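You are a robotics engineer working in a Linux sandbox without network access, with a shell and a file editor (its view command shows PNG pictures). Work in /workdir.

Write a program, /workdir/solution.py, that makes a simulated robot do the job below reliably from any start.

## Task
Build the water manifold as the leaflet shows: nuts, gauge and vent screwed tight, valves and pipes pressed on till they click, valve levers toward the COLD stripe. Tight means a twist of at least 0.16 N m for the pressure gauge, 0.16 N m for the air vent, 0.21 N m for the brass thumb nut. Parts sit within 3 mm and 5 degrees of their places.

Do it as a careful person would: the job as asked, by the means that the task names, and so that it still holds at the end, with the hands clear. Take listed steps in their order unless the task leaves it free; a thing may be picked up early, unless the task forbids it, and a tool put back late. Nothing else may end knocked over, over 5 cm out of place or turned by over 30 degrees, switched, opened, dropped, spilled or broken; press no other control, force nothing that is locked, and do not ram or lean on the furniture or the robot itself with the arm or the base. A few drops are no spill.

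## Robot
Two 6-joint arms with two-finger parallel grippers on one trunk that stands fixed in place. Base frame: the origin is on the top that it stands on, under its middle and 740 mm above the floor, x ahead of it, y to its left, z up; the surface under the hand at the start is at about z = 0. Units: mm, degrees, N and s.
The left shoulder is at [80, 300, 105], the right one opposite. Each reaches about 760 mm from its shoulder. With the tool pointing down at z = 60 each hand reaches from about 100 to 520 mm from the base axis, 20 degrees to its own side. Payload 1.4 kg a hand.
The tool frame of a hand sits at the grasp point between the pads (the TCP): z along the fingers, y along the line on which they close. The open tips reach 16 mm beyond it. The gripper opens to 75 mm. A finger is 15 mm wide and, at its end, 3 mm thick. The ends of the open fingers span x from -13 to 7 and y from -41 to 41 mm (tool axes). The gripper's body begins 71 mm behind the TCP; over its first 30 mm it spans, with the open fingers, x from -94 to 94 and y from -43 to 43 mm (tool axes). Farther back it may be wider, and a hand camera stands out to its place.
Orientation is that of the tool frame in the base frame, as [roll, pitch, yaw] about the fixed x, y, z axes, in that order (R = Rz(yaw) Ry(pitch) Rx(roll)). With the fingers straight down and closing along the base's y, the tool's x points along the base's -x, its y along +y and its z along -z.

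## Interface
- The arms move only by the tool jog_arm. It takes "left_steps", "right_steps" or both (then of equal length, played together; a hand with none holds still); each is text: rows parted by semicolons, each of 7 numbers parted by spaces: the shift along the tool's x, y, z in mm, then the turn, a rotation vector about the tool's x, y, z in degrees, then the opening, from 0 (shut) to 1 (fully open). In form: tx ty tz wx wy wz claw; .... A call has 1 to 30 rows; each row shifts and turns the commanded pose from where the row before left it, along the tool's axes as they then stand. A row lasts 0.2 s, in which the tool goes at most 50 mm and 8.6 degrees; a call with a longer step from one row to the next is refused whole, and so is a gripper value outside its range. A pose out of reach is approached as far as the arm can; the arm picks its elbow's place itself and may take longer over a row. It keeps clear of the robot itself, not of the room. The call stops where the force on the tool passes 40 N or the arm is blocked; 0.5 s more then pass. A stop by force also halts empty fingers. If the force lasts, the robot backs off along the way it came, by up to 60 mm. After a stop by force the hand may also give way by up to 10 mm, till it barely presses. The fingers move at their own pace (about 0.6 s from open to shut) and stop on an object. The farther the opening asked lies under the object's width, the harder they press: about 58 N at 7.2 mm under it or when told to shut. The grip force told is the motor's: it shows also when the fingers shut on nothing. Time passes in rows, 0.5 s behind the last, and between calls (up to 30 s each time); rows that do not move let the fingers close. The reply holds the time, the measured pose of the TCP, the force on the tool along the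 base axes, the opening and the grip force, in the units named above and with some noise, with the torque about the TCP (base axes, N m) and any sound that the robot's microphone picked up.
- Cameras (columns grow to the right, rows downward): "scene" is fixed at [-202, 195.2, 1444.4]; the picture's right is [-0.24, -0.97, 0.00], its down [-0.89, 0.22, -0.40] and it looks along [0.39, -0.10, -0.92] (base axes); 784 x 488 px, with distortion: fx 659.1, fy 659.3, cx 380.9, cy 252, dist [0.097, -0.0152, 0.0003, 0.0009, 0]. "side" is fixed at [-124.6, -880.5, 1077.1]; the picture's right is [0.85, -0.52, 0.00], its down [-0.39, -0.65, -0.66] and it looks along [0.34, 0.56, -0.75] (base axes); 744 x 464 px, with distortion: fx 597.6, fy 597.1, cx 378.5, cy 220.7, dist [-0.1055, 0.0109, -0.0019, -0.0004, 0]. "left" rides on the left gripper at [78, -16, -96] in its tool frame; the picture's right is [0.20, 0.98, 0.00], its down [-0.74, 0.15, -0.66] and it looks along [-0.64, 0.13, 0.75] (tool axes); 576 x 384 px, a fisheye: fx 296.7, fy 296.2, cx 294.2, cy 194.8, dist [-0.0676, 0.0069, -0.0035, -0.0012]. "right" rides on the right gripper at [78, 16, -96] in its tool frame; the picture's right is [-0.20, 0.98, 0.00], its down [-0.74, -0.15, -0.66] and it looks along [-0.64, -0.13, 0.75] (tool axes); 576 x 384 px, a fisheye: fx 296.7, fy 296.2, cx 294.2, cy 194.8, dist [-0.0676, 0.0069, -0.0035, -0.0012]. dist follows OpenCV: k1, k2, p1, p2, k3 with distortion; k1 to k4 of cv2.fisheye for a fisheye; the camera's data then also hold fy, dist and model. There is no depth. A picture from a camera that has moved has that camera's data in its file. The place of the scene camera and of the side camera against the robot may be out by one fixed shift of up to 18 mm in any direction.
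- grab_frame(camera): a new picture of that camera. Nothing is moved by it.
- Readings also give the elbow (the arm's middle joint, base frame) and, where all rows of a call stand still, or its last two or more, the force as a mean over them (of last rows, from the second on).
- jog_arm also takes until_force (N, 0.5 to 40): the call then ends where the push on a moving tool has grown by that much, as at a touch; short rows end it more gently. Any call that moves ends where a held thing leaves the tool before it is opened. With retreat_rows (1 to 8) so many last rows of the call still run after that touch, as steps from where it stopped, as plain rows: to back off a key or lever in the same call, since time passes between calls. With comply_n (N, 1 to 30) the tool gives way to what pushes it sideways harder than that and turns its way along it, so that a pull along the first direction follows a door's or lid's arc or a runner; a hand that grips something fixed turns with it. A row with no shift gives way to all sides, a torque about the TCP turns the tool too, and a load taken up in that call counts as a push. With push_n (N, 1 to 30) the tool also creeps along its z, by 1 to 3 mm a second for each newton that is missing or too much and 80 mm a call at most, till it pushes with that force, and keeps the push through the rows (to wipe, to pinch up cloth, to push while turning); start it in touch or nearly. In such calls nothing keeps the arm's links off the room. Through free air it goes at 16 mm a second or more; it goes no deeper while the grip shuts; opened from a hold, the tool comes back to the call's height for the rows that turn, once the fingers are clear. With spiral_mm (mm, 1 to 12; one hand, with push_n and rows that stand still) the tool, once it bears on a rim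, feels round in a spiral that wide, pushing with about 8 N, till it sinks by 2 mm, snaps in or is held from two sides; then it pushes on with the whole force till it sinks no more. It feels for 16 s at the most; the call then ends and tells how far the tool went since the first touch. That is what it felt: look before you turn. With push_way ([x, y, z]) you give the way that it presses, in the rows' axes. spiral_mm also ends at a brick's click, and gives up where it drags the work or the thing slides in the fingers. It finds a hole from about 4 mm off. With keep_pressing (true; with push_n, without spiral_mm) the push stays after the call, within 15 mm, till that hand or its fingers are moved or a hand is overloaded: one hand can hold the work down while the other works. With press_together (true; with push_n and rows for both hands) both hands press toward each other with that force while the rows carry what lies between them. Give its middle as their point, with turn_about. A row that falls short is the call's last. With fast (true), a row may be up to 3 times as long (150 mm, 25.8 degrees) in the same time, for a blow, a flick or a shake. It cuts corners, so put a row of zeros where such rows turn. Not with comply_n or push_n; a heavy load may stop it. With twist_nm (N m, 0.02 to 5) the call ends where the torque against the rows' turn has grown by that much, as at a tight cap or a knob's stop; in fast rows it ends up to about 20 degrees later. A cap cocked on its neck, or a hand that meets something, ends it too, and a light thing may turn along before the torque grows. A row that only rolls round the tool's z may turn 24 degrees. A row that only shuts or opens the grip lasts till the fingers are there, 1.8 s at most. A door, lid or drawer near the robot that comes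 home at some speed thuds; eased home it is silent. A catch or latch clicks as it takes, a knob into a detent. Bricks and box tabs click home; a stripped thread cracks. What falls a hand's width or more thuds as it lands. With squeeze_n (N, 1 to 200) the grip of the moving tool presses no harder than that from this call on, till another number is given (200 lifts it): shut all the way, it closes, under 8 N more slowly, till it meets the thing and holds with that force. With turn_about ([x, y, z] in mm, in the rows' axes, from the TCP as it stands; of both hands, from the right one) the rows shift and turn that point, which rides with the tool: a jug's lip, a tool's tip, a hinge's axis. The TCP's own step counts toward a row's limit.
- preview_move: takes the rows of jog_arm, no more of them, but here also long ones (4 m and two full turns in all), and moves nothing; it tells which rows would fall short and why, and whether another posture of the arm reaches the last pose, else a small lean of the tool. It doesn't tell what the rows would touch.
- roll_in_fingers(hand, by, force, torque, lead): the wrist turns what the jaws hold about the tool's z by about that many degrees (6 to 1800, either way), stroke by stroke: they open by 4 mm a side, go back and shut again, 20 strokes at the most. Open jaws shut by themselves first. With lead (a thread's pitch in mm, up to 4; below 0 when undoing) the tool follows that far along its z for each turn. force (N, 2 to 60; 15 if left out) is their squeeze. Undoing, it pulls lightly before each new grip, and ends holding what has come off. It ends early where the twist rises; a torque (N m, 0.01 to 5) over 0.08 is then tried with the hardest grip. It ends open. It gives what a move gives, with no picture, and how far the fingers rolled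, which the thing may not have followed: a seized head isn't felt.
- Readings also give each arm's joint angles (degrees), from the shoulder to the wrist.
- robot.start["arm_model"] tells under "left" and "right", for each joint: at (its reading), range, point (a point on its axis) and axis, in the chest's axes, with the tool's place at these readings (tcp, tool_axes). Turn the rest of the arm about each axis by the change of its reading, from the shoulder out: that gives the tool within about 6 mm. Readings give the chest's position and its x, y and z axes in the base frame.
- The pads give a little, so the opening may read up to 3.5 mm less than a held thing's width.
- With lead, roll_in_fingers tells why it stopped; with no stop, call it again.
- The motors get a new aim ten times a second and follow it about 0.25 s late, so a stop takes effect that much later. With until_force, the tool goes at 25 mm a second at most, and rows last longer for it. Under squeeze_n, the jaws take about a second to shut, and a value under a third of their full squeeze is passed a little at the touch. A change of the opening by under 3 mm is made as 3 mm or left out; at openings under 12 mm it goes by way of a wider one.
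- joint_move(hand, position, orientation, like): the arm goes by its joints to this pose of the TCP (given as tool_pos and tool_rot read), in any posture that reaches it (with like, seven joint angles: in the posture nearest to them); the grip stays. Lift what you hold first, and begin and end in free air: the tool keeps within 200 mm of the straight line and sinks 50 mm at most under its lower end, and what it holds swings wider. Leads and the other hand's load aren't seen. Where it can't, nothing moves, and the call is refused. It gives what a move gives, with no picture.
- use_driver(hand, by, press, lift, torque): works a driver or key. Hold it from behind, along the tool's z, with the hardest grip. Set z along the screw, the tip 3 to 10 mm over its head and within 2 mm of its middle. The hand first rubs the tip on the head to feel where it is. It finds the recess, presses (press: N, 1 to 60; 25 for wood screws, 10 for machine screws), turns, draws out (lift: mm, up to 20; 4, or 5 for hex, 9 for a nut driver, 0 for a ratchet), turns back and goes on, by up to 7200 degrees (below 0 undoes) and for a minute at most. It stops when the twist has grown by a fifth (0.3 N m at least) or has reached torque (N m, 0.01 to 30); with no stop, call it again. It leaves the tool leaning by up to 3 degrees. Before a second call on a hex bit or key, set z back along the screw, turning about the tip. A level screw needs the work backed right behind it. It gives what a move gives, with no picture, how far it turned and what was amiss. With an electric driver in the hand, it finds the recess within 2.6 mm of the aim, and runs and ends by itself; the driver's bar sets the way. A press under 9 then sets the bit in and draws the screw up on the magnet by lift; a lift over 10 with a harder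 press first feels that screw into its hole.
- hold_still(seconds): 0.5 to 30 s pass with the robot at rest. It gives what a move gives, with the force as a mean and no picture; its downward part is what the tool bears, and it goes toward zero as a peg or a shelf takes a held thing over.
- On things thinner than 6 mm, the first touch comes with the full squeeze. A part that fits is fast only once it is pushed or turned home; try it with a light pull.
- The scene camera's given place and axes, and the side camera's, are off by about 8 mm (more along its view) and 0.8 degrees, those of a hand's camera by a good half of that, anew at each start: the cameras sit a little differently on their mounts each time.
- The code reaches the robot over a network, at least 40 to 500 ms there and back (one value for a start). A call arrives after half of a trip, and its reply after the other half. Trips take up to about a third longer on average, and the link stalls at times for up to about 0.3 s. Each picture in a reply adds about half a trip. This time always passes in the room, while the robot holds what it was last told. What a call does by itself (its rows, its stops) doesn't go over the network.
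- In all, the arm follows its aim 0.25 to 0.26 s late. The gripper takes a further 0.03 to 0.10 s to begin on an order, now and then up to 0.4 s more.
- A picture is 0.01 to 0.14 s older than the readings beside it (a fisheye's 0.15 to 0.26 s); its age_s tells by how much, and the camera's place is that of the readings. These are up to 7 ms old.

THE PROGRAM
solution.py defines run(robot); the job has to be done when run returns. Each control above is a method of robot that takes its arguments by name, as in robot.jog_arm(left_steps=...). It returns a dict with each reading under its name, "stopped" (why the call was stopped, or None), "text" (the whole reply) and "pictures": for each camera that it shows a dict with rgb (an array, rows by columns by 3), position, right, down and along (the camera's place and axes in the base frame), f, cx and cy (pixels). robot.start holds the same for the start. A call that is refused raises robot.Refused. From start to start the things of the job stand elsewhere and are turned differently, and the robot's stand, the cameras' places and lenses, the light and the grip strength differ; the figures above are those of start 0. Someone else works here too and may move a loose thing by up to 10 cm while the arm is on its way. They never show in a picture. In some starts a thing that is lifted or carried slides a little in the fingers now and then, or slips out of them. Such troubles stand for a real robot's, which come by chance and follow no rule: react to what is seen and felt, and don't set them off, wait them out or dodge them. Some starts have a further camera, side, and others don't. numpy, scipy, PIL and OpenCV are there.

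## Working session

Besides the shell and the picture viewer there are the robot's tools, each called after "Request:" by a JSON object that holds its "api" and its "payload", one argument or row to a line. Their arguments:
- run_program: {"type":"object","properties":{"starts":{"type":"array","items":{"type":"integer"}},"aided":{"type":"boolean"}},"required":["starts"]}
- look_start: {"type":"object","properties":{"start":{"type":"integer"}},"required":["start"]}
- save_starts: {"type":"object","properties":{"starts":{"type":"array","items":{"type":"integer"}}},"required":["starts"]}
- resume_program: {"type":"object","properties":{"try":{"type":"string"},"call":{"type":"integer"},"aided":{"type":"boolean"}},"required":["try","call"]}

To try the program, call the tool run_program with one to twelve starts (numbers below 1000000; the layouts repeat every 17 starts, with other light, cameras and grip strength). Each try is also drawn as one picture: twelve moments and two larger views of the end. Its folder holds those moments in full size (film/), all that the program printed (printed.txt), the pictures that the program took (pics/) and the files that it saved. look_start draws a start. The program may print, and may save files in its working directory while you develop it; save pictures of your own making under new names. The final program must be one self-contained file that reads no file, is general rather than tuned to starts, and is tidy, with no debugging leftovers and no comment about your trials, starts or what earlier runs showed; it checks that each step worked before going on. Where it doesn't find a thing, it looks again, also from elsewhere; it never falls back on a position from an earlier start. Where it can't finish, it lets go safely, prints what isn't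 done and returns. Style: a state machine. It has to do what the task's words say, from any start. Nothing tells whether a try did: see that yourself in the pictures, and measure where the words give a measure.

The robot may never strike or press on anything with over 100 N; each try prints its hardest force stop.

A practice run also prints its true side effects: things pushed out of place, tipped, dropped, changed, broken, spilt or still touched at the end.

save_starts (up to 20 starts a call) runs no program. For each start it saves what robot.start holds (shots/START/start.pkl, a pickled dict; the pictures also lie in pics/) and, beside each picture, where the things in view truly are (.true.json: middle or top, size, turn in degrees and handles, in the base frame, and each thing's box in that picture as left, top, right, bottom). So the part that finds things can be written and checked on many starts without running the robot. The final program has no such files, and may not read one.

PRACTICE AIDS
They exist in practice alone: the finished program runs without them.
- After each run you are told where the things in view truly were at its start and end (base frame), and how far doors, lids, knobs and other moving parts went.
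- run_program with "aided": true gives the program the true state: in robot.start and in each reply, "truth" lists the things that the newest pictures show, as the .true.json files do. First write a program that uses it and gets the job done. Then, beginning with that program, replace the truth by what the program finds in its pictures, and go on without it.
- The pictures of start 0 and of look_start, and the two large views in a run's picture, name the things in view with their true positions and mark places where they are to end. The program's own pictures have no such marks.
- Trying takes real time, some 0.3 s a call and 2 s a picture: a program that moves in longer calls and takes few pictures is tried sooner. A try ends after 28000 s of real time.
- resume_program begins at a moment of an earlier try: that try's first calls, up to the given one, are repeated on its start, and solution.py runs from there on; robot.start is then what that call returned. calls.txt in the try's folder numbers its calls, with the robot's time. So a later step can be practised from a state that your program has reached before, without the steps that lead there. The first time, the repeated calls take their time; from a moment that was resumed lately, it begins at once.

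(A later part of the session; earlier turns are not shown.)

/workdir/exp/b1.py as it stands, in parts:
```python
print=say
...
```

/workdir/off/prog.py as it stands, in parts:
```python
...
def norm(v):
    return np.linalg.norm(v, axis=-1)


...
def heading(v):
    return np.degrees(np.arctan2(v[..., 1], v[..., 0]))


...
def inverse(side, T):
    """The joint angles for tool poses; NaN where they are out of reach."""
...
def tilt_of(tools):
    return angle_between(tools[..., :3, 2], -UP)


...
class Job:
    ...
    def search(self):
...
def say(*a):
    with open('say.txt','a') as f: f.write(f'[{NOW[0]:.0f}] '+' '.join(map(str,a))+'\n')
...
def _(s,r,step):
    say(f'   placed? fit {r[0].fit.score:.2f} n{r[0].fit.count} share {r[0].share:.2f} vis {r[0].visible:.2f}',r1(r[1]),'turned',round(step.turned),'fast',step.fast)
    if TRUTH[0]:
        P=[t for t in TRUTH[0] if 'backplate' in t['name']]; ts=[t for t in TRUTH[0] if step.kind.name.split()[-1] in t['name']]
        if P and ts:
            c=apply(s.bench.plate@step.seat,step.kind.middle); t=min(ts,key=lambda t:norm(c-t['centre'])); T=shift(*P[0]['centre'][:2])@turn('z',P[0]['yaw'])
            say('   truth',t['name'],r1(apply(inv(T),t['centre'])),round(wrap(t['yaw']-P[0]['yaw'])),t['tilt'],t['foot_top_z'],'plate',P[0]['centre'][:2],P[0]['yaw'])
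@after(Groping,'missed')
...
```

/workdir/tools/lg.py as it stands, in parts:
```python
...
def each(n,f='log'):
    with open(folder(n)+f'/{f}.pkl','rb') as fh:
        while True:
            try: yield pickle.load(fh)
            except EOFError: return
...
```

```bash
cd /workdir && cat src/07_recognition.py
```

```text
# ------------------------------------------------------------------------------- recognition

def square(size):
    return np.ones((size, size), np.uint8)


def shoulder_range(places):
    return np.minimum(*(norm(places[..., :2] - shoulder(side)[:2]) for side in SIDE.values()))


def in_workspace(places):
    return (places[..., 0] > 20) & (shoulder_range(places) < 740) & (shoulder_range(places) > 80)


class Evidence:
    """For each colour, how much each pixel of a view speaks for or against a part being there."""

    def __init__(self, view):
        chances = view.chances.copy()
        chances[..., BRASS] = cv2.morphologyEx(view.chances[..., BRASS], cv2.MORPH_CLOSE, square(5))
        chances[..., RED:COPPER] = cv2.dilate(chances[..., RED:COPPER], square(3))
        chances = chances / np.float32(255)
        self.view, self.wood = view, chances[..., WOOD]
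        self.votes = 1.4 * chances - 0.4 - 0.6 * self.wood[..., None] * (1 - chances)
        self.votes[..., GREY] += 0.5 * self.wood + 0.3 * chances[..., BLACK]
        shade = sigmoid((view.tone[2] - 0.7 - np.log(view.rgb[..., 1] + np.float32(4))) / 0.1)
        self.votes[..., BLACK] = np.maximum(self.votes[..., BLACK], 1.2 * shade * self.wood - 1)
        self.open = view.inside(np.moveaxis(np.indices(self.wood.shape)[::-1], 0, -1), 1)
        self.hide(~self.open | view.mask(view.cover, 4))
        self.uncovered, self.raw_votes = self.open.copy(), self.votes.copy()

    def hide(self, mask):
        self.open &= ~mask
        self.votes[mask] = 0

    def show(self, mask):
        """Counts pixels again whose known bodies are in fact covered by a part."""
        mask = mask & self.uncovered
        self.open |= mask
        self.votes[mask] = self.raw_votes[mask]

    def explain(self, bodies):
        """Sets aside the colours of known bodies, but not those of what may lie on them."""
        mask = self.view.mask(bodies, 2)
        self.open &= ~mask
        self.votes[mask] = self.votes[mask].clip(0)
        for colour in range(GREY, COPPER + 1):
            own = [([solid for solid in solids if solid.colour == colour], T) for solids, T in bodies]
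            self.votes[self.view.mask(own, 3), colour] = 0

    def seeds(self, colour, reach):
        """Pixel places spread over the patches of one colour that lie on the table within reach."""
        patch = (self.votes[..., colour] > 0.2).astype(np.uint8)
        if colour in (BLACK, GREY):
            patch = cv2.morphologyEx(cv2.morphologyEx(patch, cv2.MORPH_CLOSE, square(3)), cv2.MORPH_OPEN, square(3))
        _, labels, stats, centres = cv2.connectedComponentsWithStats(patch)
        sizes = norm(self.view.on_level(centres, 15.0) - self.view.eye) / self.view.focal[0]
        found = []
        for k in np.flatnonzero(stats[1:, 4] * sizes[1:] ** 2 > (80 if colour in NAMES else 150)) + 1:
            pixels = np.argwhere(labels == k)[:, ::-1].astype(np.float32)
            count = int(len(pixels) * sizes[k] ** 2 / 900)
            found.append(centres[k])
            if 1 < count < 9:
                cv2.setRNGSeed(0)
                found += list(cv2.kmeans(pixels, count, None, (3, 8, 1.0), 1, cv2.KMEANS_PP_CENTERS)[2])
        found = np.array(found, float).reshape(-1, 2)
        places = self.view.on_level(found, 15.0)
        return found[(self.view.rays(found)[:, 2] < -0.3) & in_workspace(places)
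                     & (norm(places - self.view.eye) < reach)]

    def weigh(self, kind, poses, offsets=np.zeros((1, 2)), most=220):
        """For each pose and each shift in the picture: the area that speaks for it, shows, and faces us."""
        step = slice(None, None, max(1, len(kind.skin.points) // most))
        skin, view = kind.skin, self.view
        points = apply(poses, skin.points[step])
        facing = (skin.normals[step] @ np.swapaxes(poses[:, :3, :3], 1, 2) * unit(view.eye - points)).sum(-1)
        weights = np.maximum(facing, 0) * skin.areas[step] * step.step
        if kind.radius < 50:
            ways = (apply(inv(poses), [view.eye])[:, 0] - kind.middle) @ Skin.WAYS.T
            weights *= np.array([skin.exposed(int(way))[step] for way in ways.argmax(1)])
        uv = (view.project(points)[:, None] + offsets[:, None] + 0.5).astype(np.int32)
        rows, columns = np.clip(uv[..., 1], 0, len(self.open) - 1), np.clip(uv[..., 0], 0, self.open.shape[1] - 1)
        votes = (self.votes[rows, columns, skin.colours[step]] * weights[:, None]).sum(-1)
        return votes, (self.open[rows, columns] * weights[:, None]).sum(-1), weights.sum(-1)

    def guess(self, kind, seed, mark, rest):
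        """The best pose of one rest that puts a mark near a seed, its votes, and their share of its area."""
        upright = abs(rest[2, 2]) > 0.99
        yaws = np.arange(0, 1 if kind.round and upright else 180 if kind is CLAMP else 360, kind.yaw_step)
        poses = turn("z", yaws) @ rest
        marks = apply(poses, [mark])[:, 0]
        place = self.view.on_level(seed, marks[0, 2])
        poses[:, :3, 3] += place - marks
        stride = 5.0 * self.view.focal[0] / norm(place - self.view.eye)
        for steps in ((-1, 0, 1), (-1.8, -1.2, -0.6, 0, 0.6, 1.2, 1.8)):
            offsets = grid(steps, steps) * stride
            votes, shown, whole = self.weigh(kind, poses, offsets)
            poses, (i, j) = poses[np.argsort(-votes.max(1))[:3]], np.unravel_index(votes.argmax(), votes.shape)
        moved = self.view.on_level(seed + offsets[j], place[2]) - place
        return shift(*moved) @ poses[0], votes[i, j], votes[i, j] / max(shown[i, j], 0.6 * whole[i])

    def on_wood(self, kind, T):
        """Whether a thing is ringed by the table, which the pictures on the leaflet are not."""
        around = self.view.project(ring(kind.radius + 12, 0, 36, apply(T, kind.middle)))
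        known = self.view.inside(around) & (sample(self.open.astype(np.uint8), around[None])[0] > 0)
        return known.sum() < 10 or sample(self.wood, around[None])[0, known].mean() > 0.3


class Sighting:
    """A part's fitted pose in a view, and how well the colours there bear it out."""

    def __init__(self, evidence, kind, found):
        self.kind, self.fit, self.pose = kind, found, found.pose
        self.centre = apply(found.pose, kind.middle)
        self.support, shown, whole = (float(x.flat[0]) for x in evidence.weigh(kind, found.pose[None], most=600))
        self.visible, self.share = shown / whole, self.support / max(shown, 0.5 * whole)
        nearness = min(1.0, (240 / norm(self.centre - evidence.view.eye)) ** 0.7)
        self.refuted = self.visible > 0.6 and self.share < 0.15 - 1.2 * (1 - nearness)
        self.quality = found.score * np.clip(self.share / 0.55, 0, 1) * min(1.0, 0.3 + self.visible) * nearness

    @property
    def worth(self):
        return self.support * self.fit.score ** 2

    @property
    def clear(self):
        return self.share > 0.38 and self.fit.score > 0.45

    @property
    def sure(self):
        return self.share > 0.42 and self.fit.score > 0.6


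def examine(evidence, kind, T, others=(), reaches=(10, 6, 3, 2)):
    """Fits a loose part's outline from a rough pose."""
    height, lean = (5.0, 8.0) if kind in (CLAMP, VENT, GAUGE) else (2.5, 3.0)
    prior = belief(T, (25, 25, height), (lean, lean, 15))
    return Sighting(evidence, kind, fit(evidence.view, kind.solids, T, prior, others, reaches))


def fit_plate(view, solids, T):
    """Fits the plate, with what is on it, from a pose that may be a few centimetres off."""
    poses, offsets = T @ turn("z", np.arange(-8, 9, 2.0)), grid(*[np.arange(-48, 49, 4.0)] * 2)
    votes = Evidence(view).weigh(PLATE, poses, offsets, 300)[0]
    i, j = np.unravel_index(votes.argmax(), votes.shape)
    T = shift(*(view.on_level(view.project(T[:3, 3]) + offsets[j], T[2, 3]) - T[:3, 3])) @ poses[i]
    return fit(view, solids, T, belief(T, 30, 6), reaches=(25, 14, 8, 5, 3, 2, 2))


def recognise(evidence, kinds, others=(), reach=2500.0, reaches=(8, 5, 3, 2)):
    """All parts of these kinds that a view shows, the clearest first. They are hidden in the evidence."""
    tried, sightings = [], []
    for colour in sorted({colour for kind in kinds for colour, _ in kind.marks}):
        for seed in evidence.seeds(colour, reach):
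            guesses = [(kind, *evidence.guess(kind, seed, mark, rest)) for kind in kinds
                       for c, mark in kind.marks if c == colour for rest in kind.rests]
            for kind, T, _, _ in sorted((g for g in guesses if g[3] > 0.25), key=lambda g: -g[2])[:3]:
                if not any(kind is other and max(gap(T, pose)) < 6 for other, pose in tried):
                    tried.append((kind, T))
                    sightings.append(examine(evidence, kind, T, others, reaches))
    found = []
    for sighting in sorted(sightings, key=lambda s: -s.worth):
        sighting = Sighting(evidence, sighting.kind, sighting.fit)
        if sighting.clear and evidence.on_wood(sighting.kind, sighting.pose):
            found.append(sighting)
            evidence.hide(evidence.view.mask([(sighting.kind.solids, sighting.pose)], 2))
    return found


def spot_plate(views):
    """The plate's rough pose from the view that shows it best, or None."""
    found = [sighting for view in views for sighting in recognise(Evidence(view), [PLATE])]
    return levelled(max(found, key=lambda sighting: sighting.worth).pose) if found else None
```

```bash
cd /workdir && for r in 59 60 65 52; do echo "== $r"; awk '/stroke lag|wring|STRIP|##|!|FASTEN|strokes/' runs/013_start$r/say.txt | awk '/turned (1[6-9]|2)[0-9][0-9]/{on=1} /FASTEN/{print} on&&!/FASTEN/{print} /FASTEN/{if(!again)on=0}' | sed -e 's/  */ /g' | cut -c1-110 | head -62 | paste - - | column -t -s$'\t' | cut -c1-200; done
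```

```text
== 59
== 60
== 65
== 52bash: column: command not found
bash: column: command not found
bash: column: command not found
bash: column: command not found
```

```bash
cd /workdir/tools && cat > t35.py <<'E'
import re,sys
for r in sys.argv[1:]:
    print('==',r); out=[]; turned=0
    for l in open(f'/workdir/runs/{r}/say.txt'):
        t=l[1:l.index(']')] if l[0]=='[' else ''
        m=re.search(r'stroke lag (\S+) off (\[.*\]) w (\S+) turned (\d+) M (\S+)',l)
        if m:
            if int(m[4])>600: out.append(f'\n[{t}] S{m[4]} lag{m[1]} {m[2]} w{m[3]} M{m[5]} |')
        m=re.search(r'wring (\S+) gave (\S+) left (\S+) M (\S+)',l)
        if m: out.append(f'{m[1]}:({m[2]},{m[3]},{m[4]})')
        if re.search('STRIP|##|!|FASTEN',l) and out: out.append('\n'+l.strip()[:110])
    print(' '.join(out))
E
python t35.py 013_start59 013_start60 013_start65 013_start52 013_start66
```

```text
== 013_start59

[520] S666 lag1.5 [1.0, 1.2, 1.6] w25.6 M0.01 | 
[532] S865 lag1.3 [0.0, -0.4, 1.2] w27.1 M0.06 | 
[545] S1063 lag1.3 [0.1, -0.3, 0.9] w26.6 M0.06 | 
[558] S1262 lag1.4 [-0.0, 0.5, 1.0] w25.6 M0.05 | 
[570] S1461 lag1.4 [-0.0, -0.3, 1.1] w27.1 M0.03 | 
[583] S1659 lag1.2 [0.1, -0.2, 0.5] w26.6 M0.07 | 0.46:(1.7,-0.05,0.06) 0.46:(1.2,0.17,0.07) 0.46:(1.3,0.09,0.07) 
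[598] S1862 lag1.5 [0.3, 0.7, 0.5] w25.6 M0.04 | 0.46:(1.5,0.01,0.1) 0.46:(1.5,0.04,0.08) 0.46:(1.6,-0.01,0.08) 
[612] S2061 lag1.6 [-4.0, -5.9, 0.7] w25.8 M0.11 | 0.46:(0.0,0.33,0.43) 0.46:(0.1,0.43,0.34) 0.46:(0.0,0.38,0.39) 0.46:(0.1,0.44,0.32) 
[621]    STRIP TEST 0.50:(0.0,0.33,0.39) 0.50:(-0.0,0.33,0.41) 0.50:(0.2,0.32,0.38) 0.65:(0.5,0.37,0.44) 0.65:(0.4,0.52,0.39) 0.65:(0.4,0.49,0.43) 0.80:(0.8,0.55,0.46) 0.80:(0.9,0.47,0.4) 0.80:(0.8,0.46,0.46) 1.00:(1.2,0.52,0.47) 1.00:(1.8,0.39,0.5) 1.00:(1.5,0.50,0.5) 1.20:(1.8,0.55,0.55) 1.20:(2.2,0.45,0.56) 1.20:(1.6,0.58,0.62) 1.45:(2.7,0.56,0.53) 1.45:(2.0,0.82,0.62) 1.45:(2.1,0.80,0.66) 
[669] FASTEN 4:nut 
[726] S667 lag1.2 [0.9, 0.4, -0.8] w27.4 M0.02 | 
[739] S870 lag1.2 [-0.4, 0.3, -0.7] w25.6 M0.07 | 
[751] S1074 lag1.3 [-0.3, 0.3, -1.0] w27.4 M0.04 | 
[764] S1278 lag1.4 [0.8, 0.0, -0.0] w25.6 M0.09 | 
[776] S1481 lag2.8 [2.8, -0.9, -0.8] w26.2 M0.22 | 
[789] S1684 lag0.9 [14.9, -5.5, -0.8] w11.8 M-0.01 | 
[790]    ! ['screw_down', 'withdraw', 'relax'] stopped in row 2 (right hand): the held thing left the tool; th 
[793]   ## Setback the nut is not between the fingers 
[793] Setback in state FASTEN: the nut is not between the fingers 
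[793] FASTEN 4:nut 
[811]    ! ['fasten', 'screw_down', 'sweep'] stopped in row 11 (right hand): the held thing left the tool; the 
[811] S1684 lag140.0 [2.6, -2.6, -1.0] w25.6 M0.15 | 
[822]    ! ['fasten', 'screw_down', 'sweep'] stopped in row 25 (right hand): the held thing left the tool; the 
[822] S1749 lag26.1 [21.2, 2.8, -1.0] w0.0 M-0.04 | 
[825]   ## Setback the nut is not between the fingers 
[825] Setback in state FASTEN: the nut is not between the fingers
== 013_start60

[511] S614 lag0.9 [-0.5, 0.2, -1.2] w27.5 M0.06 | 
[524] S818 lag0.7 [-0.2, 0.4, -0.4] w25.5 M0.05 | 
[537] S1022 lag1.0 [-0.2, -0.2, -0.5] w27.5 M0.06 | 
[550] S1226 lag0.7 [-0.2, -0.3, -0.3] w25.7 M0.06 | 
[562] S1430 lag0.6 [-0.4, 0.5, 0.5] w27.5 M0.09 | 
[575] S1634 lag0.9 [-0.0, 0.1, 0.5] w25.7 M0.08 | 0.46:(0.7,0.27,0.06) 0.46:(0.7,0.33,0.04) 0.46:(0.5,0.32,0.1) 0.46:(0.6,0.28,0.11) 0.46:(0.8,0.24,0.09) 0.46:(0.5,0.35,0.08) 0.46:(0.5,0.37,0.07) 0.46:(0.8,0.20,0.08) 0.46:(0.7,0.28,0.09) 0.46:(0.4,0.39,0.08) 0.46:(0.5,0.30,0.04) 0.46:(0.7,0.29,0.05) 0.46:(0.8,0.26,0.08) 0.46:(0.7,0.29,0.06) 
[601] S1847 lag0.8 [-0.6, -0.6, -0.1] w27.3 M0.1 | 0.46:(0.8,0.30,0.07) 0.46:(0.6,0.31,0.07) 0.46:(0.7,0.32,0.07) 0.46:(0.7,0.30,0.07) 0.46:(0.7,0.29,0.09) 0.46:(0.7,0.30,0.05) 0.46:(0.6,0.37,0.08) 0.46:(0.6,0.33,0.06) 0.46:(0.6,0.33,0.08) 0.46:(0.6,0.32,0.14) 0.46:(0.6,0.33,0.04) 0.46:(0.6,0.33,0.06) 0.46:(0.6,0.33,0.02) 0.46:(0.5,0.37,0.12) 
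[628] S2052 lag2.3 [-0.9, 0.6, 0.2] w26.6 M0.19 | 0.46:(0.4,0.38,0.16) 0.46:(0.1,0.42,0.16) 0.46:(0.1,0.43,0.21) 
[637]    STRIP TEST 0.50:(0.2,0.45,0.13) 0.50:(0.1,0.48,0.2) 0.50:(0.1,0.48,0.19) 0.65:(0.5,0.54,0.23) 0.65:(0.6,0.47,0.24) 0.65:(0.5,0.56,0.2) 0.80:(1.1,0.56,0.23) 0.80:(1.2,0.49,0.19) 0.80:(1.3,0.50,0.14) 1.00:(2.0,0.54,0.12) 1.00:(2.7,0.45,-0.02) 1.00:(1.8,0.60,0.14) 1.20:(1.7,0.71,0.32) 1.20:(1.1,0.83,0.41) 1.20:(1.1,0.84,0.42) 1.45:(1.5,0.99,0.39) 1.45:(1.5,0.97,0.47) 1.45:(1.3,1.04,0.43) 
[697] FASTEN 4:nut 
[747] S613 lag1.0 [-1.1, 0.0, -3.4] w27.3 M0.05 | 
[760] S817 lag1.1 [-0.5, 0.7, -3.8] w25.7 M0.09 | 
[772] S1021 lag1.0 [-0.8, -0.7, -4.1] w27.5 M0.03 | 
[785] S1225 lag0.8 [-0.4, -0.3, -4.3] w25.5 M0.09 | 
[798] S1430 lag0.6 [-0.7, -0.6, -3.6] w27.5 M0.05 | 
[811] S1634 lag0.8 [0.2, 0.6, -4.0] w25.5 M0.09 | 0.46:(0.8,0.29,0.11) 0.46:(0.7,0.32,0.07) 0.46:(0.8,0.29,0.13) 0.46:(0.8,0.28,0.05) 0.46:(0.6,0.35,0.08) 0.46:(0.6,0.35,0.07) 0.46:(0.5,0.33,0.1)
== 013_start65

[544] S668 lag0.8 [0.7, -0.5, -2.3] w27.5 M0.02 | 
[557] S873 lag0.7 [-0.3, 0.5, -3.1] w25.6 M0.05 | 
[570] S1077 lag0.5 [0.4, 0.6, -3.0] w27.5 M0.06 | 
[583] S1281 lag0.7 [0.1, 0.2, -1.9] w25.6 M0.05 | 
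[596] S1486 lag0.7 [0.1, 0.4, -1.9] w27.5 M0.05 | 
[608] S1690 lag0.3 [0.9, -0.2, -0.9] w25.6 M0.05 | 0.46:(2.2,-0.41,0.04) 0.46:(2.1,-0.20,0.06) 
[623] S1899 lag0.6 [-0.1, 1.4, -0.7] w27.2 M0.06 | 0.46:(2.0,-0.20,0.06) 0.46:(2.4,-0.51,0.06) 
[638] S2103 lag0.1 [6.0, -6.9, -0.9] w25.3 M0.11 | 0.46:(1.0,-0.19,0.36) 0.46:(0.8,-0.05,0.29) 0.46:(0.8,-0.22,0.34) 0.46:(0.6,-0.23,0.4) 0.46:(0.4,0.18,0.34) 0.46:(0.8,-0.06,0.38) 
[654]    ! ['fasten', 'screw_down', 'sweep'] stopped in row 19 (right hand): the held thing left the tool; the 
[654] S2308 lag76.4 [-23.7, -9.3, 6.7] w0.0 M-0.04 | 
[658]   ## Setback the nut is not between the fingers 
[658] Setback in state FASTEN: the nut is not between the fingers 
[658] FASTEN 5:nut 0.46:(0.2,0.41,0.32) 0.46:(0.0,0.42,0.36) 0.46:(0.1,0.44,0.34) 
[700]   ## Setback the blue valve is not made out 
[702]   ## Setback the blue valve is not made out 
[756] FASTEN 4:nut 
[810] S627 lag1.0 [-0.2, -0.7, -4.7] w26.6 M0.04 | 
[822] S801 lag1.2 [-0.1, -0.5, -5.1] w27.2 M0.06 | 
[834] S974 lag1.5 [1.8, 2.3, -4.8] w25.9 M0.07 | 
[846] S1148 lag1.9 [1.0, 0.0, -4.6] w26.2 M0.19 | 
[858] S1321 lag1.3 [1.5, 1.6, -3.6] w25.9 M0.08 | 
[869] S1495 lag2.0 [-0.2, -1.0, -3.2] w27.5 M0.18 | 
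[881] S1668 lag2.3 [-0.3, -1.4, -3.1] w27.5 M0.19 | 0.46:(1.8,-0.71,0.07) 0.46:(2.4,-1.11,0.02) 
[894] S1845 lag1.5 [-0.7, -3.5, -1.8] w25.6 M0.06 | 0.46:(2.1,-0.87,0.06) 0.46:(2.7,-1.09,0.02) 
[908]    ! ['fasten', 'screw_down', 'sweep'] stopped in row 26 (left hand): the held thing left the tool; the  
[908] S2019 lag-0.1 [-3.6, -20.4, -1.7] w0.0 M-0.01 | 
[912]   ## Setback the nut is not between the fingers 
[912] Setback in state FASTEN: the nut is not between the fingers
== 013_start52

[582] S613 lag1.2 [0.0, -0.5, -3.2] w27.3 M0.08 | 
[596] S817 lag1.2 [0.2, 0.2, -3.0] w25.5 M0.09 | 
[610] S1021 lag1.4 [-0.1, -0.4, -2.8] w27.3 M0.06 | 
[624] S1224 lag1.4 [0.1, -0.3, -1.6] w25.5 M0.1 | 
[638] S1428 lag1.2 [1.2, -0.1, -2.4] w27.3 M0.07 | 
[651] S1632 lag1.5 [-0.4, -0.9, -1.7] w25.5 M0.07 | 
[665] S1835 lag2.2 [0.7, 0.2, -1.9] w27.3 M0.05 | 0.46:(1.0,-0.18,0.07) 0.46:(0.8,-0.05,0.11) 0.46:(0.8,-0.19,0.09) 0.46:(1.0,-0.27,0.12) 0.46:(0.7,0.08,0.09) 
[683] S2042 lag3.2 [7.5, 6.8, -0.7] w25.5 M0.15 | 0.46:(0.3,0.12,0.21) 0.46:(0.3,-0.20,0.15) 0.46:(0.3,-0.03,0.13) 0.46:(0.5,-0.11,0.11) 0.46:(0.6,-0.20,0.2) 0.46:(0.5,-0.07,0.16) 0.46:(0.6,-0.04,0.18) 0.46:(0.4,0.12,0.2) 0.46:(0.5,0.07,0.19) 
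[704]    ! ['fasten', 'screw_down', 'sweep'] stopped in row 19 (left hand): the held thing left the tool; the  
[704] S2244 lag80.3 [7.3, -21.2, -1.6] w0.0 M-0.01 | 
[708]   ## Setback the nut is not between the fingers 
[708] Setback in state FASTEN: the nut is not between the fingers 
[708] FASTEN 5:nut 0.46:(0.5,0.26,0.3) 0.46:(0.2,0.26,0.3) 0.46:(0.3,0.23,0.31) 0.46:(0.3,0.30,0.36) 0.46:(0.2,0.30,0.38) 0.46:(0.2,0.40,0.31) 0.46:(0.1,0.43,0.31) 0.46:(0.3,0.28,0.32) 0.46:(0.2,0.36,0.28) 0.46:(0.3,0.33,0.31) 0.46:(0.3,0.25,0.34) 0.46:(0.2,0.35,0.3) 0.46:(0.1,0.43,0.3) 0.46:(0.0,0.48,0.3) 
[798] FASTEN 7:gauge 
[847] S613 lag0.8 [-0.3, -0.0, -2.6] w38.5 M0.08 | 
[860] S817 lag1.2 [-0.0, 0.3, -2.8] w38.8 M0.09 | 
[873] S1021 lag2.4 [-1.6, 0.5, -4.7] w38.8 M0.21 | 0.35:(0.1,0.25,0.38) 0.35:(0.0,0.36,0.34) 0.35:(-0.0,0.30,0.37) 0.35:(0.0,0.35,0.35)
== 013_start66

[425] S727 lag1.0 [-0.2, 0.6, -2.9] w25.7 M-0.08 | 
[438] S931 lag1.3 [-0.1, 0.8, -2.0] w27.4 M0.03 | 
[451] S1134 lag1.6 [0.3, 0.4, -2.2] w25.7 M0.05 | 
[463] S1338 lag1.6 [0.4, -0.0, -2.6] w27.4 M0.02 | 
[476] S1541 lag1.9 [-0.3, 1.2, -2.8] w25.7 M0.04 | 
[489] S1744 lag2.7 [-3.7, 3.2, -2.6] w25.9 M0.13 | 0.46:(1.4,-0.05,0.11) 0.46:(1.6,-0.22,0.07) 0.46:(1.5,-0.10,0.05) 
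[505] S1951 lag2.4 [-0.7, 1.0, -1.5] w25.7 M0.11 | 0.46:(0.6,0.22,0.18) 0.46:(0.9,0.04,0.15) 0.46:(0.7,0.18,0.19) 0.46:(0.7,0.08,0.12) 0.46:(0.7,0.22,0.22) 0.46:(0.9,0.08,0.14) 
[522]    ! ['fasten', 'screw_down', 'sweep'] stopped in row 19 (right hand): the held thing left the tool; the 
[522] S2154 lag80.2 [17.8, 10.9, -1.5] w0.0 M-0.03 | 
[526]   ## Setback the nut is not between the fingers 
[526] Setback in state FASTEN: the nut is not between the fingers 
[526] FASTEN 5:nut 0.46:(1.3,0.02,0.11) 0.46:(1.1,0.10,0.1) 0.46:(1.2,0.12,0.07) 0.46:(1.8,-0.00,-0.02) 
[548]    ! ['fasten', 'screw_down', 'sweep'] stopped in row 13 (right hand): the held thing left the tool; the 
[548] S2159 lag122.0 [5.0, 19.8, -1.7] w0.0 M0.01 | 
[552]   ## Setback the nut is not between the fingers 
[552] Setback in state FASTEN: the nut is not between the fingers 
[552] FASTEN 5:nut 0.46:(0.9,0.14,0.16) 0.46:(1.1,-0.01,0.16) 0.46:(1.2,0.06,0.08) 0.46:(1.4,0.04,0.08) 
[576]    ! ['fasten', 'screw_down', 'sweep'] stopped in row 26 (right hand): the held thing left the tool; the 
[576] S2164 lag16.8 [17.1, -6.4, -0.9] w0.6 M0.01 | 
[580]   ## Setback the nut is not between the fingers 
[580] Setback in state FASTEN: the nut is not between the fingers 
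[580] FASTEN 5:nut 
[629] FASTEN 7:gauge 
[680] S613 lag1.2 [0.4, 0.2, -2.5] w39.3 M-0.01 | 
[692] S816 lag1.5 [0.2, -0.1, -2.5] w38.5 M0.1 | 
[705] S1020 lag2.2 [-3.1, 1.6, -4.8] w39.2 M0.18 | 0.35:(0.1,0.31,0.11) 0.35:(-0.0,0.33,0.15) 0.35:(0.0,0.35,0.16) 
[772]   ## Setback the vent does not go onto its seat 
[801]   ## Setback the vent does not go onto its seat
```

```bash
cd /workdir/tools && python - <<'E'
from lg import *
for run,t0,t1 in (('013_start66',360,600),('013_start59',660,830),('013_start65',470,920)):
    print(run)
    for e in each(run):
        if t0<e['t']<t1 and e['truth']:
            print(' ',e['n'],round(e['t']),e['tag'][-22:],[(t['name'][:5],t['centre'],t['yaw'],t['tilt'],t['foot_top_z']) for t in e['truth'] if ('nut' in t['name'] or 'clamp' in t['name']) and t['centre'][2]>40 and norm(np.subtract(t['centre'],e['tool'][:3,3]))<120])
E
sed -n '/^\[364\] FASTEN/,/^\[380\]/p' ../runs/013_start66/say.txt | cut -c1-150; python - <<'E'
import sys; sys.path.insert(0,'/workdir/tools')
from lg import *
for e in each('013_start66','trace'):
    if 526<e['t']<553:
        r=e['r']; print(round(e['t'],1),e['by'][-2:],e['tool'][:3,3].round(1),round(heading(e['tool'][:3,1]),1),'tilt',round(tilt_of(e['tool'])),'w',r['grip_width'],'ff',r['finger_force'],'F',r['wrist_force'],'M',r['moment'],(inverse(-1,e['aim'])-e['q']).round(1))
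E
```

```text
013_start66
  48 364 check see_placed look [('clamp', [324.0, -78.0, 48.0], 90.0, 0, [42.0, 54.0]), ('brass', [325.0, -78.0, 68.0], -149.0, 0, [61.0, 75.0])]
  49 373 ew_down face_step look [('clamp', [324.0, -78.0, 48.0], 90.0, 0, [42.0, 54.0]), ('brass', [325.0, -78.0, 68.0], -149.0, 0, [61.0, 75.0])]
  50 532 ew_down face_step look [('clamp', [326.0, -78.0, 48.0], 90.0, 0, [42.0, 54.0]), ('brass', [325.0, -78.0, 61.0], -51.0, 0, [54.0, 68.0])]
  51 557 ew_down face_step look [('clamp', [326.0, -78.0, 48.0], 89.0, 0, [42.0, 54.0]), ('brass', [325.0, -78.0, 61.0], -53.0, 0, [54.0, 68.0])]
  52 584 _run_code pick look []
  53 592 _run_code carry look []
013_start59
  67 669 check see_placed look [('clamp', [169.0, -99.0, 49.0], 92.0, 5, [42.0, 56.0]), ('brass', [170.0, -98.0, 68.0], 15.0, 0, [61.0, 75.0])]
  68 677 ew_down face_step look [('clamp', [169.0, -99.0, 49.0], 92.0, 5, [42.0, 56.0]), ('brass', [170.0, -98.0, 68.0], 15.0, 0, [61.0, 75.0])]
  69 803 ew_down face_step look [('clamp', [170.0, -98.0, 49.0], 91.0, 1, [42.0, 57.0]), ('brass', [170.0, -98.0, 62.0], 141.0, 0, [55.0, 69.0])]
013_start65
  61 480 check see_placed look [('clamp', [395.0, -18.0, 48.0], 0.0, 0, [42.0, 54.0]), ('brass', [395.0, -17.0, 68.0], -101.0, 0, [61.0, 75.0])]
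  62 491 ew_down face_step look [('clamp', [395.0, -18.0, 48.0], 0.0, 0, [42.0, 54.0]), ('brass', [395.0, -17.0, 68.0], -96.0, 0, [61.0, 75.0])]
  63 664 ew_down face_step look [('clamp', [395.0, -18.0, 48.0], -1.0, 0, [42.0, 54.0]), ('brass', [395.0, -17.0, 61.0], -74.0, 0, [54.0, 68.0])]
  64 678 check see_placed look [('clamp', [395.0, -18.0, 48.0], -1.0, 0, [42.0, 54.0]), ('brass', [395.0, -17.0, 61.0], -75.0, 0, [54.0, 68.0])]
  65 686 _run_code search look []
  66 691 _run_code search look []
  67 700 _run_code inspect look []
  68 702 _run_code inspect look []
  69 713 _run_code search look []
  70 724 _run_code pick look []
  71 733 _run_code carry look []
  72 741 _run_code enter look [('clamp', [139.0, -15.0, 49.0], -1.0, 5, [42.0, 56.0]), ('brass', [143.0, -18.0, 108.0], -154.0, 4, [99.0, 116.0])]
  73 756 check see_placed look [('clamp', [139.0, -15.0, 49.0], -1.0, 5, [42.0, 56.0]), ('brass', [139.0, -14.0, 68.0], 103.0, 0, [61.0, 75.0])]
  74 764 ew_down face_step look [('clamp', [139.0, -15.0, 49.0], -1.0, 5, [42.0, 56.0]), ('brass', [139.0, -14.0, 68.0], 103.0, 0, [61.0, 75.0])]
[364] FASTEN 5:nut 
[364]    strokes right tilt 0 span 205.0
[373]    #49 seat [('assembly', 0.62, 1069)] [0.6, -0.5, -0.4, -0.2, -0.2, 0.1]
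[386]    stroke lag 0.9 off [0.8, 0.4, -2.0] w 27.2 turned 115 M 0.05
[399]    stroke lag 1.1 off [-0.3, 0.8, -2.8] w 25.7 turned 319 M 0.04
[412]    stroke lag 1.1 off [0.5, 0.2, -2.9] w 27.4 turned 523 M 0.05
[425]    stroke lag 1.0 off [-0.2, 0.6, -2.9] w 25.7 turned 727 M -0.08
[438]    stroke lag 1.3 off [-0.1, 0.8, -2.0] w 27.4 turned 931 M 0.03
[451]    stroke lag 1.6 off [0.3, 0.4, -2.2] w 25.7 turned 1134 M 0.05
[463]    stroke lag 1.6 off [0.4, -0.0, -2.6] w 27.4 turned 1338 M 0.02
[476]    stroke lag 1.9 off [-0.3, 1.2, -2.8] w 25.7 turned 1541 M 0.04
[489]    stroke lag 2.7 off [-3.7, 3.2, -2.6] w 25.9 turned 1744 M 0.13
[496]    wring 0.46 gave 1.4 left -0.05 M 0.11
[497]    wring 0.46 gave 1.6 left -0.22 M 0.07
[498]    wring 0.46 gave 1.5 left -0.10 M 0.05
[505]    stroke lag 2.4 off [-0.7, 1.0, -1.5] w 25.7 turned 1951 M 0.11
[512]    wring 0.46 gave 0.6 left 0.22 M 0.18
[512]    wring 0.46 gave 0.9 left 0.04 M 0.15
[513]    wring 0.46 gave 0.7 left 0.18 M 0.19
[514]    wring 0.46 gave 0.7 left 0.08 M 0.12
[515]    wring 0.46 gave 0.7 left 0.22 M 0.22
[516]    wring 0.46 gave 0.9 left 0.08 M 0.14
[522]    ! ['fasten', 'screw_down', 'sweep'] stopped in row 19 (right hand): the held thing left the tool; the commanded pose is now the measured one
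[522]    stroke lag 80.2 off [17.8, 10.9, -1.5] w 0.0 turned 2154 M -0.03
[526]   ## Setback the nut is not between the fingers 
[526] Setback in state FASTEN: the nut is not between the fingers
[526] RECOVER 5:nut 
[526] FASTEN 5:nut 
[526]    strokes right tilt 0 span 205.0
[532]    #50 seat [('assembly', 0.61, 1106)] [0.3, -0.3, -0.4, -0.2, 0.1, 0.0]
[541]    wring 0.46 gave 1.3 left 0.02 M 0.11
[542]    wring 0.46 gave 1.1 left 0.10 M 0.1
[543]    wring 0.46 gave 1.2 left 0.12 M 0.07
[544]    wring 0.46 gave 1.8 left -0.00 M -0.02
[548]    ! ['fasten', 'screw_down', 'sweep'] stopped in row 13 (right hand): the held thing left the tool; the commanded pose is now the measured one
[548]    stroke lag 122.0 off [5.0, 19.8, -1.7] w 0.0 turned 2159 M 0.01
[552]   ## Setback the nut is not between the fingers 
[552] Setback in state FASTEN: the nut is not between the fingers
[552] RECOVER 5:nut 
[552] FASTEN 5:nut 
[552]    strokes right tilt 0 span 205.0
[557]    #51 seat [('assembly', 0.61, 1103)] [0.2, 0.0, -0.2, -0.2, -0.1, 0.0]
[566]    wring 0.46 gave 0.9 left 0.14 M 0.16
[567]    wring 0.46 gave 1.1 left -0.01 M 0.16
[568]    wring 0.46 gave 1.2 left 0.06 M 0.08
[569]    wring 0.46 gave 1.4 left 0.04 M 0.08
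[576]    ! ['fasten', 'screw_down', 'sweep'] stopped in row 26 (right hand): the held thing left the tool; the commanded pose is now the measured one
[576]    stroke lag 16.8 off [17.1, -6.4, -0.9] w 0.6 turned 2164 M 0.01
[580]   ## Setback the nut is not between the fingers 
[580] Setback in state FASTEN: the nut is not between the fingers
[580] RECOVER 5:nut 
[580] FASTEN 5:nut 
[580] PICK 7:gauge ([294.7, -353.1, 17.4], 0.58)
[580]    route right grip 12 tilt 0 finish 0 onward 0
[592]    #52 took q0.58 [293.9, -351.8, 17.9] width 38.1 F [-0.5, 0.5, -2.9]
[592] CARRY 7:gauge 
[592]    #53 feel 0.55 [0.3, -0.1, -0.6] [-0.8, 0.1, 0.0]
[592] ENTER 7:gauge 
[603]    #54 feel 0.71 [-0.0, 0.0, 0.2] [-0.3, 0.2, 0.0]
[603]    #54 seat [('assembly', 0.65, 1180), ('blue bar', 0.7, 440)] [-0.6, 0.1, -0.4, -0.2, -0.1, -0.1]
[610]    peck [-0.8, 0.3, 6.1] tilt 1 F [1.5, 1.4, 7.4]
[617]    peck [-0.1, -0.4, 5.8] tilt 1 F [-1.5, 0.3, 4.1]
[624]    stroke lag 1.9 off [-0.4, 0.6, 0.4] w 38.0 turned 0 M 0.05
[625]    screwed on 205.0 [-1.1, -0.4, 5.8]
[629] CHECK 7:gauge 
[629]    #55 seat [('assembly', 0.58, 946), ('blue bar', 0.46, 299)] [-0.8, -0.3, 0.7, -0.1, -0.3, -0.1]
[629]    placed? fit 0.73 n125 share 0.86 vis 1.00 [-0.0, -0.1, 1.2, -0.0, 0.1, -0.1] turned 205 fast False
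[629]    truth pressure gauge [83.0, -38.0, 70.0] 133 0 [52.0, 87.0] plate [325.0, 50.0] -90.0
[629] FASTEN 7:gauge 
[629]    strokes right tilt 0 span 205.0
[639]    #56 seat [('assembly', 0.6, 1165), ('blue bar', 0.62, 418)] [-0.5, 0.2, -0.1, -0.2, -0.0, -0.1]
[654]    stroke lag 1.1 off [0.1, 0.8, -3.4] w 39.0 turned 205 M 0.03
[667]    stroke lag 1.2 off [0.6, -0.7, -4.2] w 39.5 turned 409 M 0.07
[680]    stroke lag 1.2 off [0.4, 0.2, -2.5] w 39.3 turned 613 M -0.01
[692]    stroke lag 1.5 off [0.2, -0.1, -2.5] w 38.5 turned 816 M 0.1
[705]    stroke lag 2.2 off [-3.1, 1.6, -4.8] w 39.2 turned 1020 M 0.18
[712]    wring 0.35 gave 0.1 left 0.31 M 0.11
[714]    wring 0.35 gave -0.0 left 0.33 M 0.15
[714]    wring 0.35 gave 0.0 left 0.35 M 0.16
[718] CHECK 7:gauge 
[718]    #57 seat [('assembly', 0.56, 1306), ('blue bar', 0.58, 500)] [-0.8, -0.3, 0.3, -0.2, -0.1, -0.1]
[718]    placed? fit 0.66 n141 share 0.79 vis 1.00 [0.2, -0.0, 1.3, 0.1, -0.2, -0.7] turned 1223 fast True
[718]    truth pressure gauge [83.0, -38.0, 66.0] -24 0 [48.0, 83.0] plate [325.0, 50.0] -90.0
[718] PICK 6:vent ([513.5, -347.7, 18.3], 0.64)
[718]    route right grip 7 tilt 46 finish 19 onward 19
[737]    #58 took q0.83 [510.5, -346.9, 19.3] width 29.0 F [0.6, 0.3, -2.9]
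[737] CARRY 6:vent 
[737]    #59 feel 0.63 [0.1, 0.0, -0.5] [0.3, -1.9, 0.3]
[737] ENTER 6:vent 
[742]    #60 feel 0.64 [-0.3, -0.1, 0.2] [0.2, -0.1, -0.1]
[742]    #60 seat [('assembly', 0.67, 832), ('red bar', 0.64, 172)] [-0.2, -0.1, -0.0, -0.2, -0.1, -0.0]
[748]    peck [-1.3, 1.2, 7.1] tilt 28 F [1.6, -1.3, 3.4]
[756]    peck [-0.2, 0.8, 7.5] tilt 27 F [7.6, 1.4, 4.6]
[763]    peck [0.6, 0.0, 7.2] tilt 27 F [5.4, 2.5, 5.3]
[770]    peck [-0.1, 0.8, 7.1] tilt 27 F [6.0, 0.7, 6.1]
[772]   ## Setback the vent does not go onto its seat 
[772] Setback in state ENTER: the vent does not go onto its seat
[772] RECOVER 6:vent 
[773] CARRY 6:vent 
[773]    #61 feel 0.65 [-0.1, -0.1, -0.1] [0.4, -1.1, 0.3]
[773] ENTER 6:vent 
[775]    #62 feel 0.63 [-0.2, -0.1, 0.1] [0.5, -0.4, 0.2]
[775]    #62 seat [('assembly', 0.66, 831), ('red bar', 0.65, 174)] [0.3, 0.5, 1.0, -0.1, -0.1, 0.0]
[780]    peck [0.5, -0.4, 6.4] tilt 29 F [6.5, 1.5, 4.3]
[787]    peck [-0.2, 0.1, 6.4] tilt 29 F [7.8, 2.6, 6.0]
[794]    peck [-1.2, 1.0, 6.3] tilt 30 F [5.5, 1.8, 5.2]
[800]    peck [-0.3, -0.6, 6.2] tilt 29 F [-2.0, -0.9, 2.6]
[801]   ## Setback the vent does not go onto its seat 
[801] Setback in state ENTER: the vent does not go onto its seat
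[801] FINISH 6:vent 
[801]    stop at [300.0, -250.0, 0.0]
[805]    #63 feel 0.71 [0.2, -0.1, 0.5] [0.5, -1.1, 0.2]
[819] Not done: the clamp of panel 3 is not fitted.
[819] Not done: the nut of panel 4 is not fitted.
[819] Not done: the nut of panel 4 is not fast.
[819] Not done: the vent of panel 5 is not fitted.
[819] Not done: the red valve of panel 6 is not fitted.
[819] Not done: the red valve of panel 6 is not fitted.
[819] Not done: the red valve of panel 6 is not fitted.
[819] Not done: the blue valve of panel 7 is not fitted.
[819] Not done: the blue valve of panel 7 is not fitted.
[819] Not done: the blue valve of panel 7 is not fitted.
[819] Not done: the red pipe of panel 8 is not fitted.
[819] Not done: the red pipe of panel 8 is not fitted.
[819] Not done: the red pipe of panel 8 is not fitted.
[819] Not done: the blue pipe of panel 8 is not fitted.
[819] Not done: the blue pipe of panel 8 is not fitted.
[819] Not done: the blue pipe of panel 8 is not fitted.
[819] END cpu 73 MB 205 pics 63
532.1 ['go', 'follow'] [329.3 -77.7 120.6] -109.0 tilt 4 w 75.0 ff 0.2 F [1.6, 1.3, 0.9] M [0.0, -0.04, -0.03] [ 0.4 -0.8  1.  -0.6 -0.1  0. ]
534.7 ['screw_down', 'settle'] [323.7 -79.6  92.6] -110.2 tilt 1 w 48.0 ff 0.1 F [0.6, -0.9, 0.9] M [0.03, 0.06, 0.04] [ 0.2  0.4  1.  -1.1  0.8  0.3]
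537.0 ['screw_down', 'settle'] [324.2 -80.2  91. ] -109.9 tilt 0 w 48.0 ff 0.0 F [1.6, 0.3, 1.0] M [-0.01, 0.07, 0.04] [ 0.3  0.6  0.6 -0.9  0.7  0.5]
538.3 ['screw_down', 'glide'] [323.9 -80.1  71.8] -110.0 tilt 0 w 48.0 ff 0.1 F [0.5, 0.1, 1.9] M [0.0, 0.06, 0.03] [ 0.1  0.6  0.5 -0.7  0.5  0.2]
539.9 ['tighten', 'set_opening'] [324.2 -79.4  71.7] -109.9 tilt 0 w 26.1 ff 51.6 F [0.1, -0.7, 2.8] M [0.2, 0.06, -0.02] [ 0.1  0.5  0.5 -0.6  0.6  0.3]
540.9 ['tighten', 'wring'] [323.8 -79.2  71.8] -111.2 tilt 1 w 26.0 ff 51.6 F [-0.3, -0.6, 0.1] M [-0.09, -0.07, 0.11] [ 0.3  0.3 -0.  -0.4  0.1  0.8]
542.0 ['tighten', 'wring'] [323.5 -79.4  71.8] -112.3 tilt 1 w 25.9 ff 50.8 F [-2.4, -3.9, -1.7] M [0.11, -0.17, 0.1] [ 0.3  0.4 -0.2 -0.4 -0.1  1. ]
542.9 ['tighten', 'wring'] [323.1 -79.2  71.9] -113.5 tilt 1 w 25.7 ff 49.9 F [-2.5, -3.0, -1.6] M [-0.03, -0.08, 0.07] [ 0.3  0.5 -0.2 -0.2  0.   0.9]
543.8 ['tighten', 'wring'] [323.1 -78.9  71.9] -115.3 tilt 1 w 25.4 ff 48.1 F [-4.1, -4.8, -1.8] M [0.17, -0.13, -0.02] [ 0.3  0.4 -0.2 -0.  -0.1  0.3]
548.3 ['screw_down', 'sweep'] [328.7 -58.8  71.2] 166.9 tilt 5 w 0.0 ff 39.9 F [3.2, 3.0, 0.1] M [0.08, 0.02, 0.01] [-11.6  -6.2   9.2   1.7   2.9 110.1]
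549.4 ['withdraw', 'relax'] [328.7 -59.1  71. ] 166.9 tilt 5 w 0.0 ff 40.0 F [1.3, 0.8, 0.7] M [0.04, 0.02, 0.0] [-0.  -0.1  0.  -0.1 -0.1  0. ]
550.8 ['withdraw', 'set_opening'] [329.  -58.4  70.9] 166.9 tilt 5 w 48.0 ff 0.0 F [1.9, 2.8, 1.0] M [0.0, -0.01, 0.0] [ 0.  -0.1  0.   0.1  0.1 -0. ]
552.5 ['withdraw', 'glide'] [326.  -61.6  90. ] 166.9 tilt 4 w 48.0 ff 0.1 F [-0.9, 0.1, -2.5] M [0.03, 0.02, -0.02] [ 0.1 -0.9 -0.3 -0.7  0.1  0.1]
```

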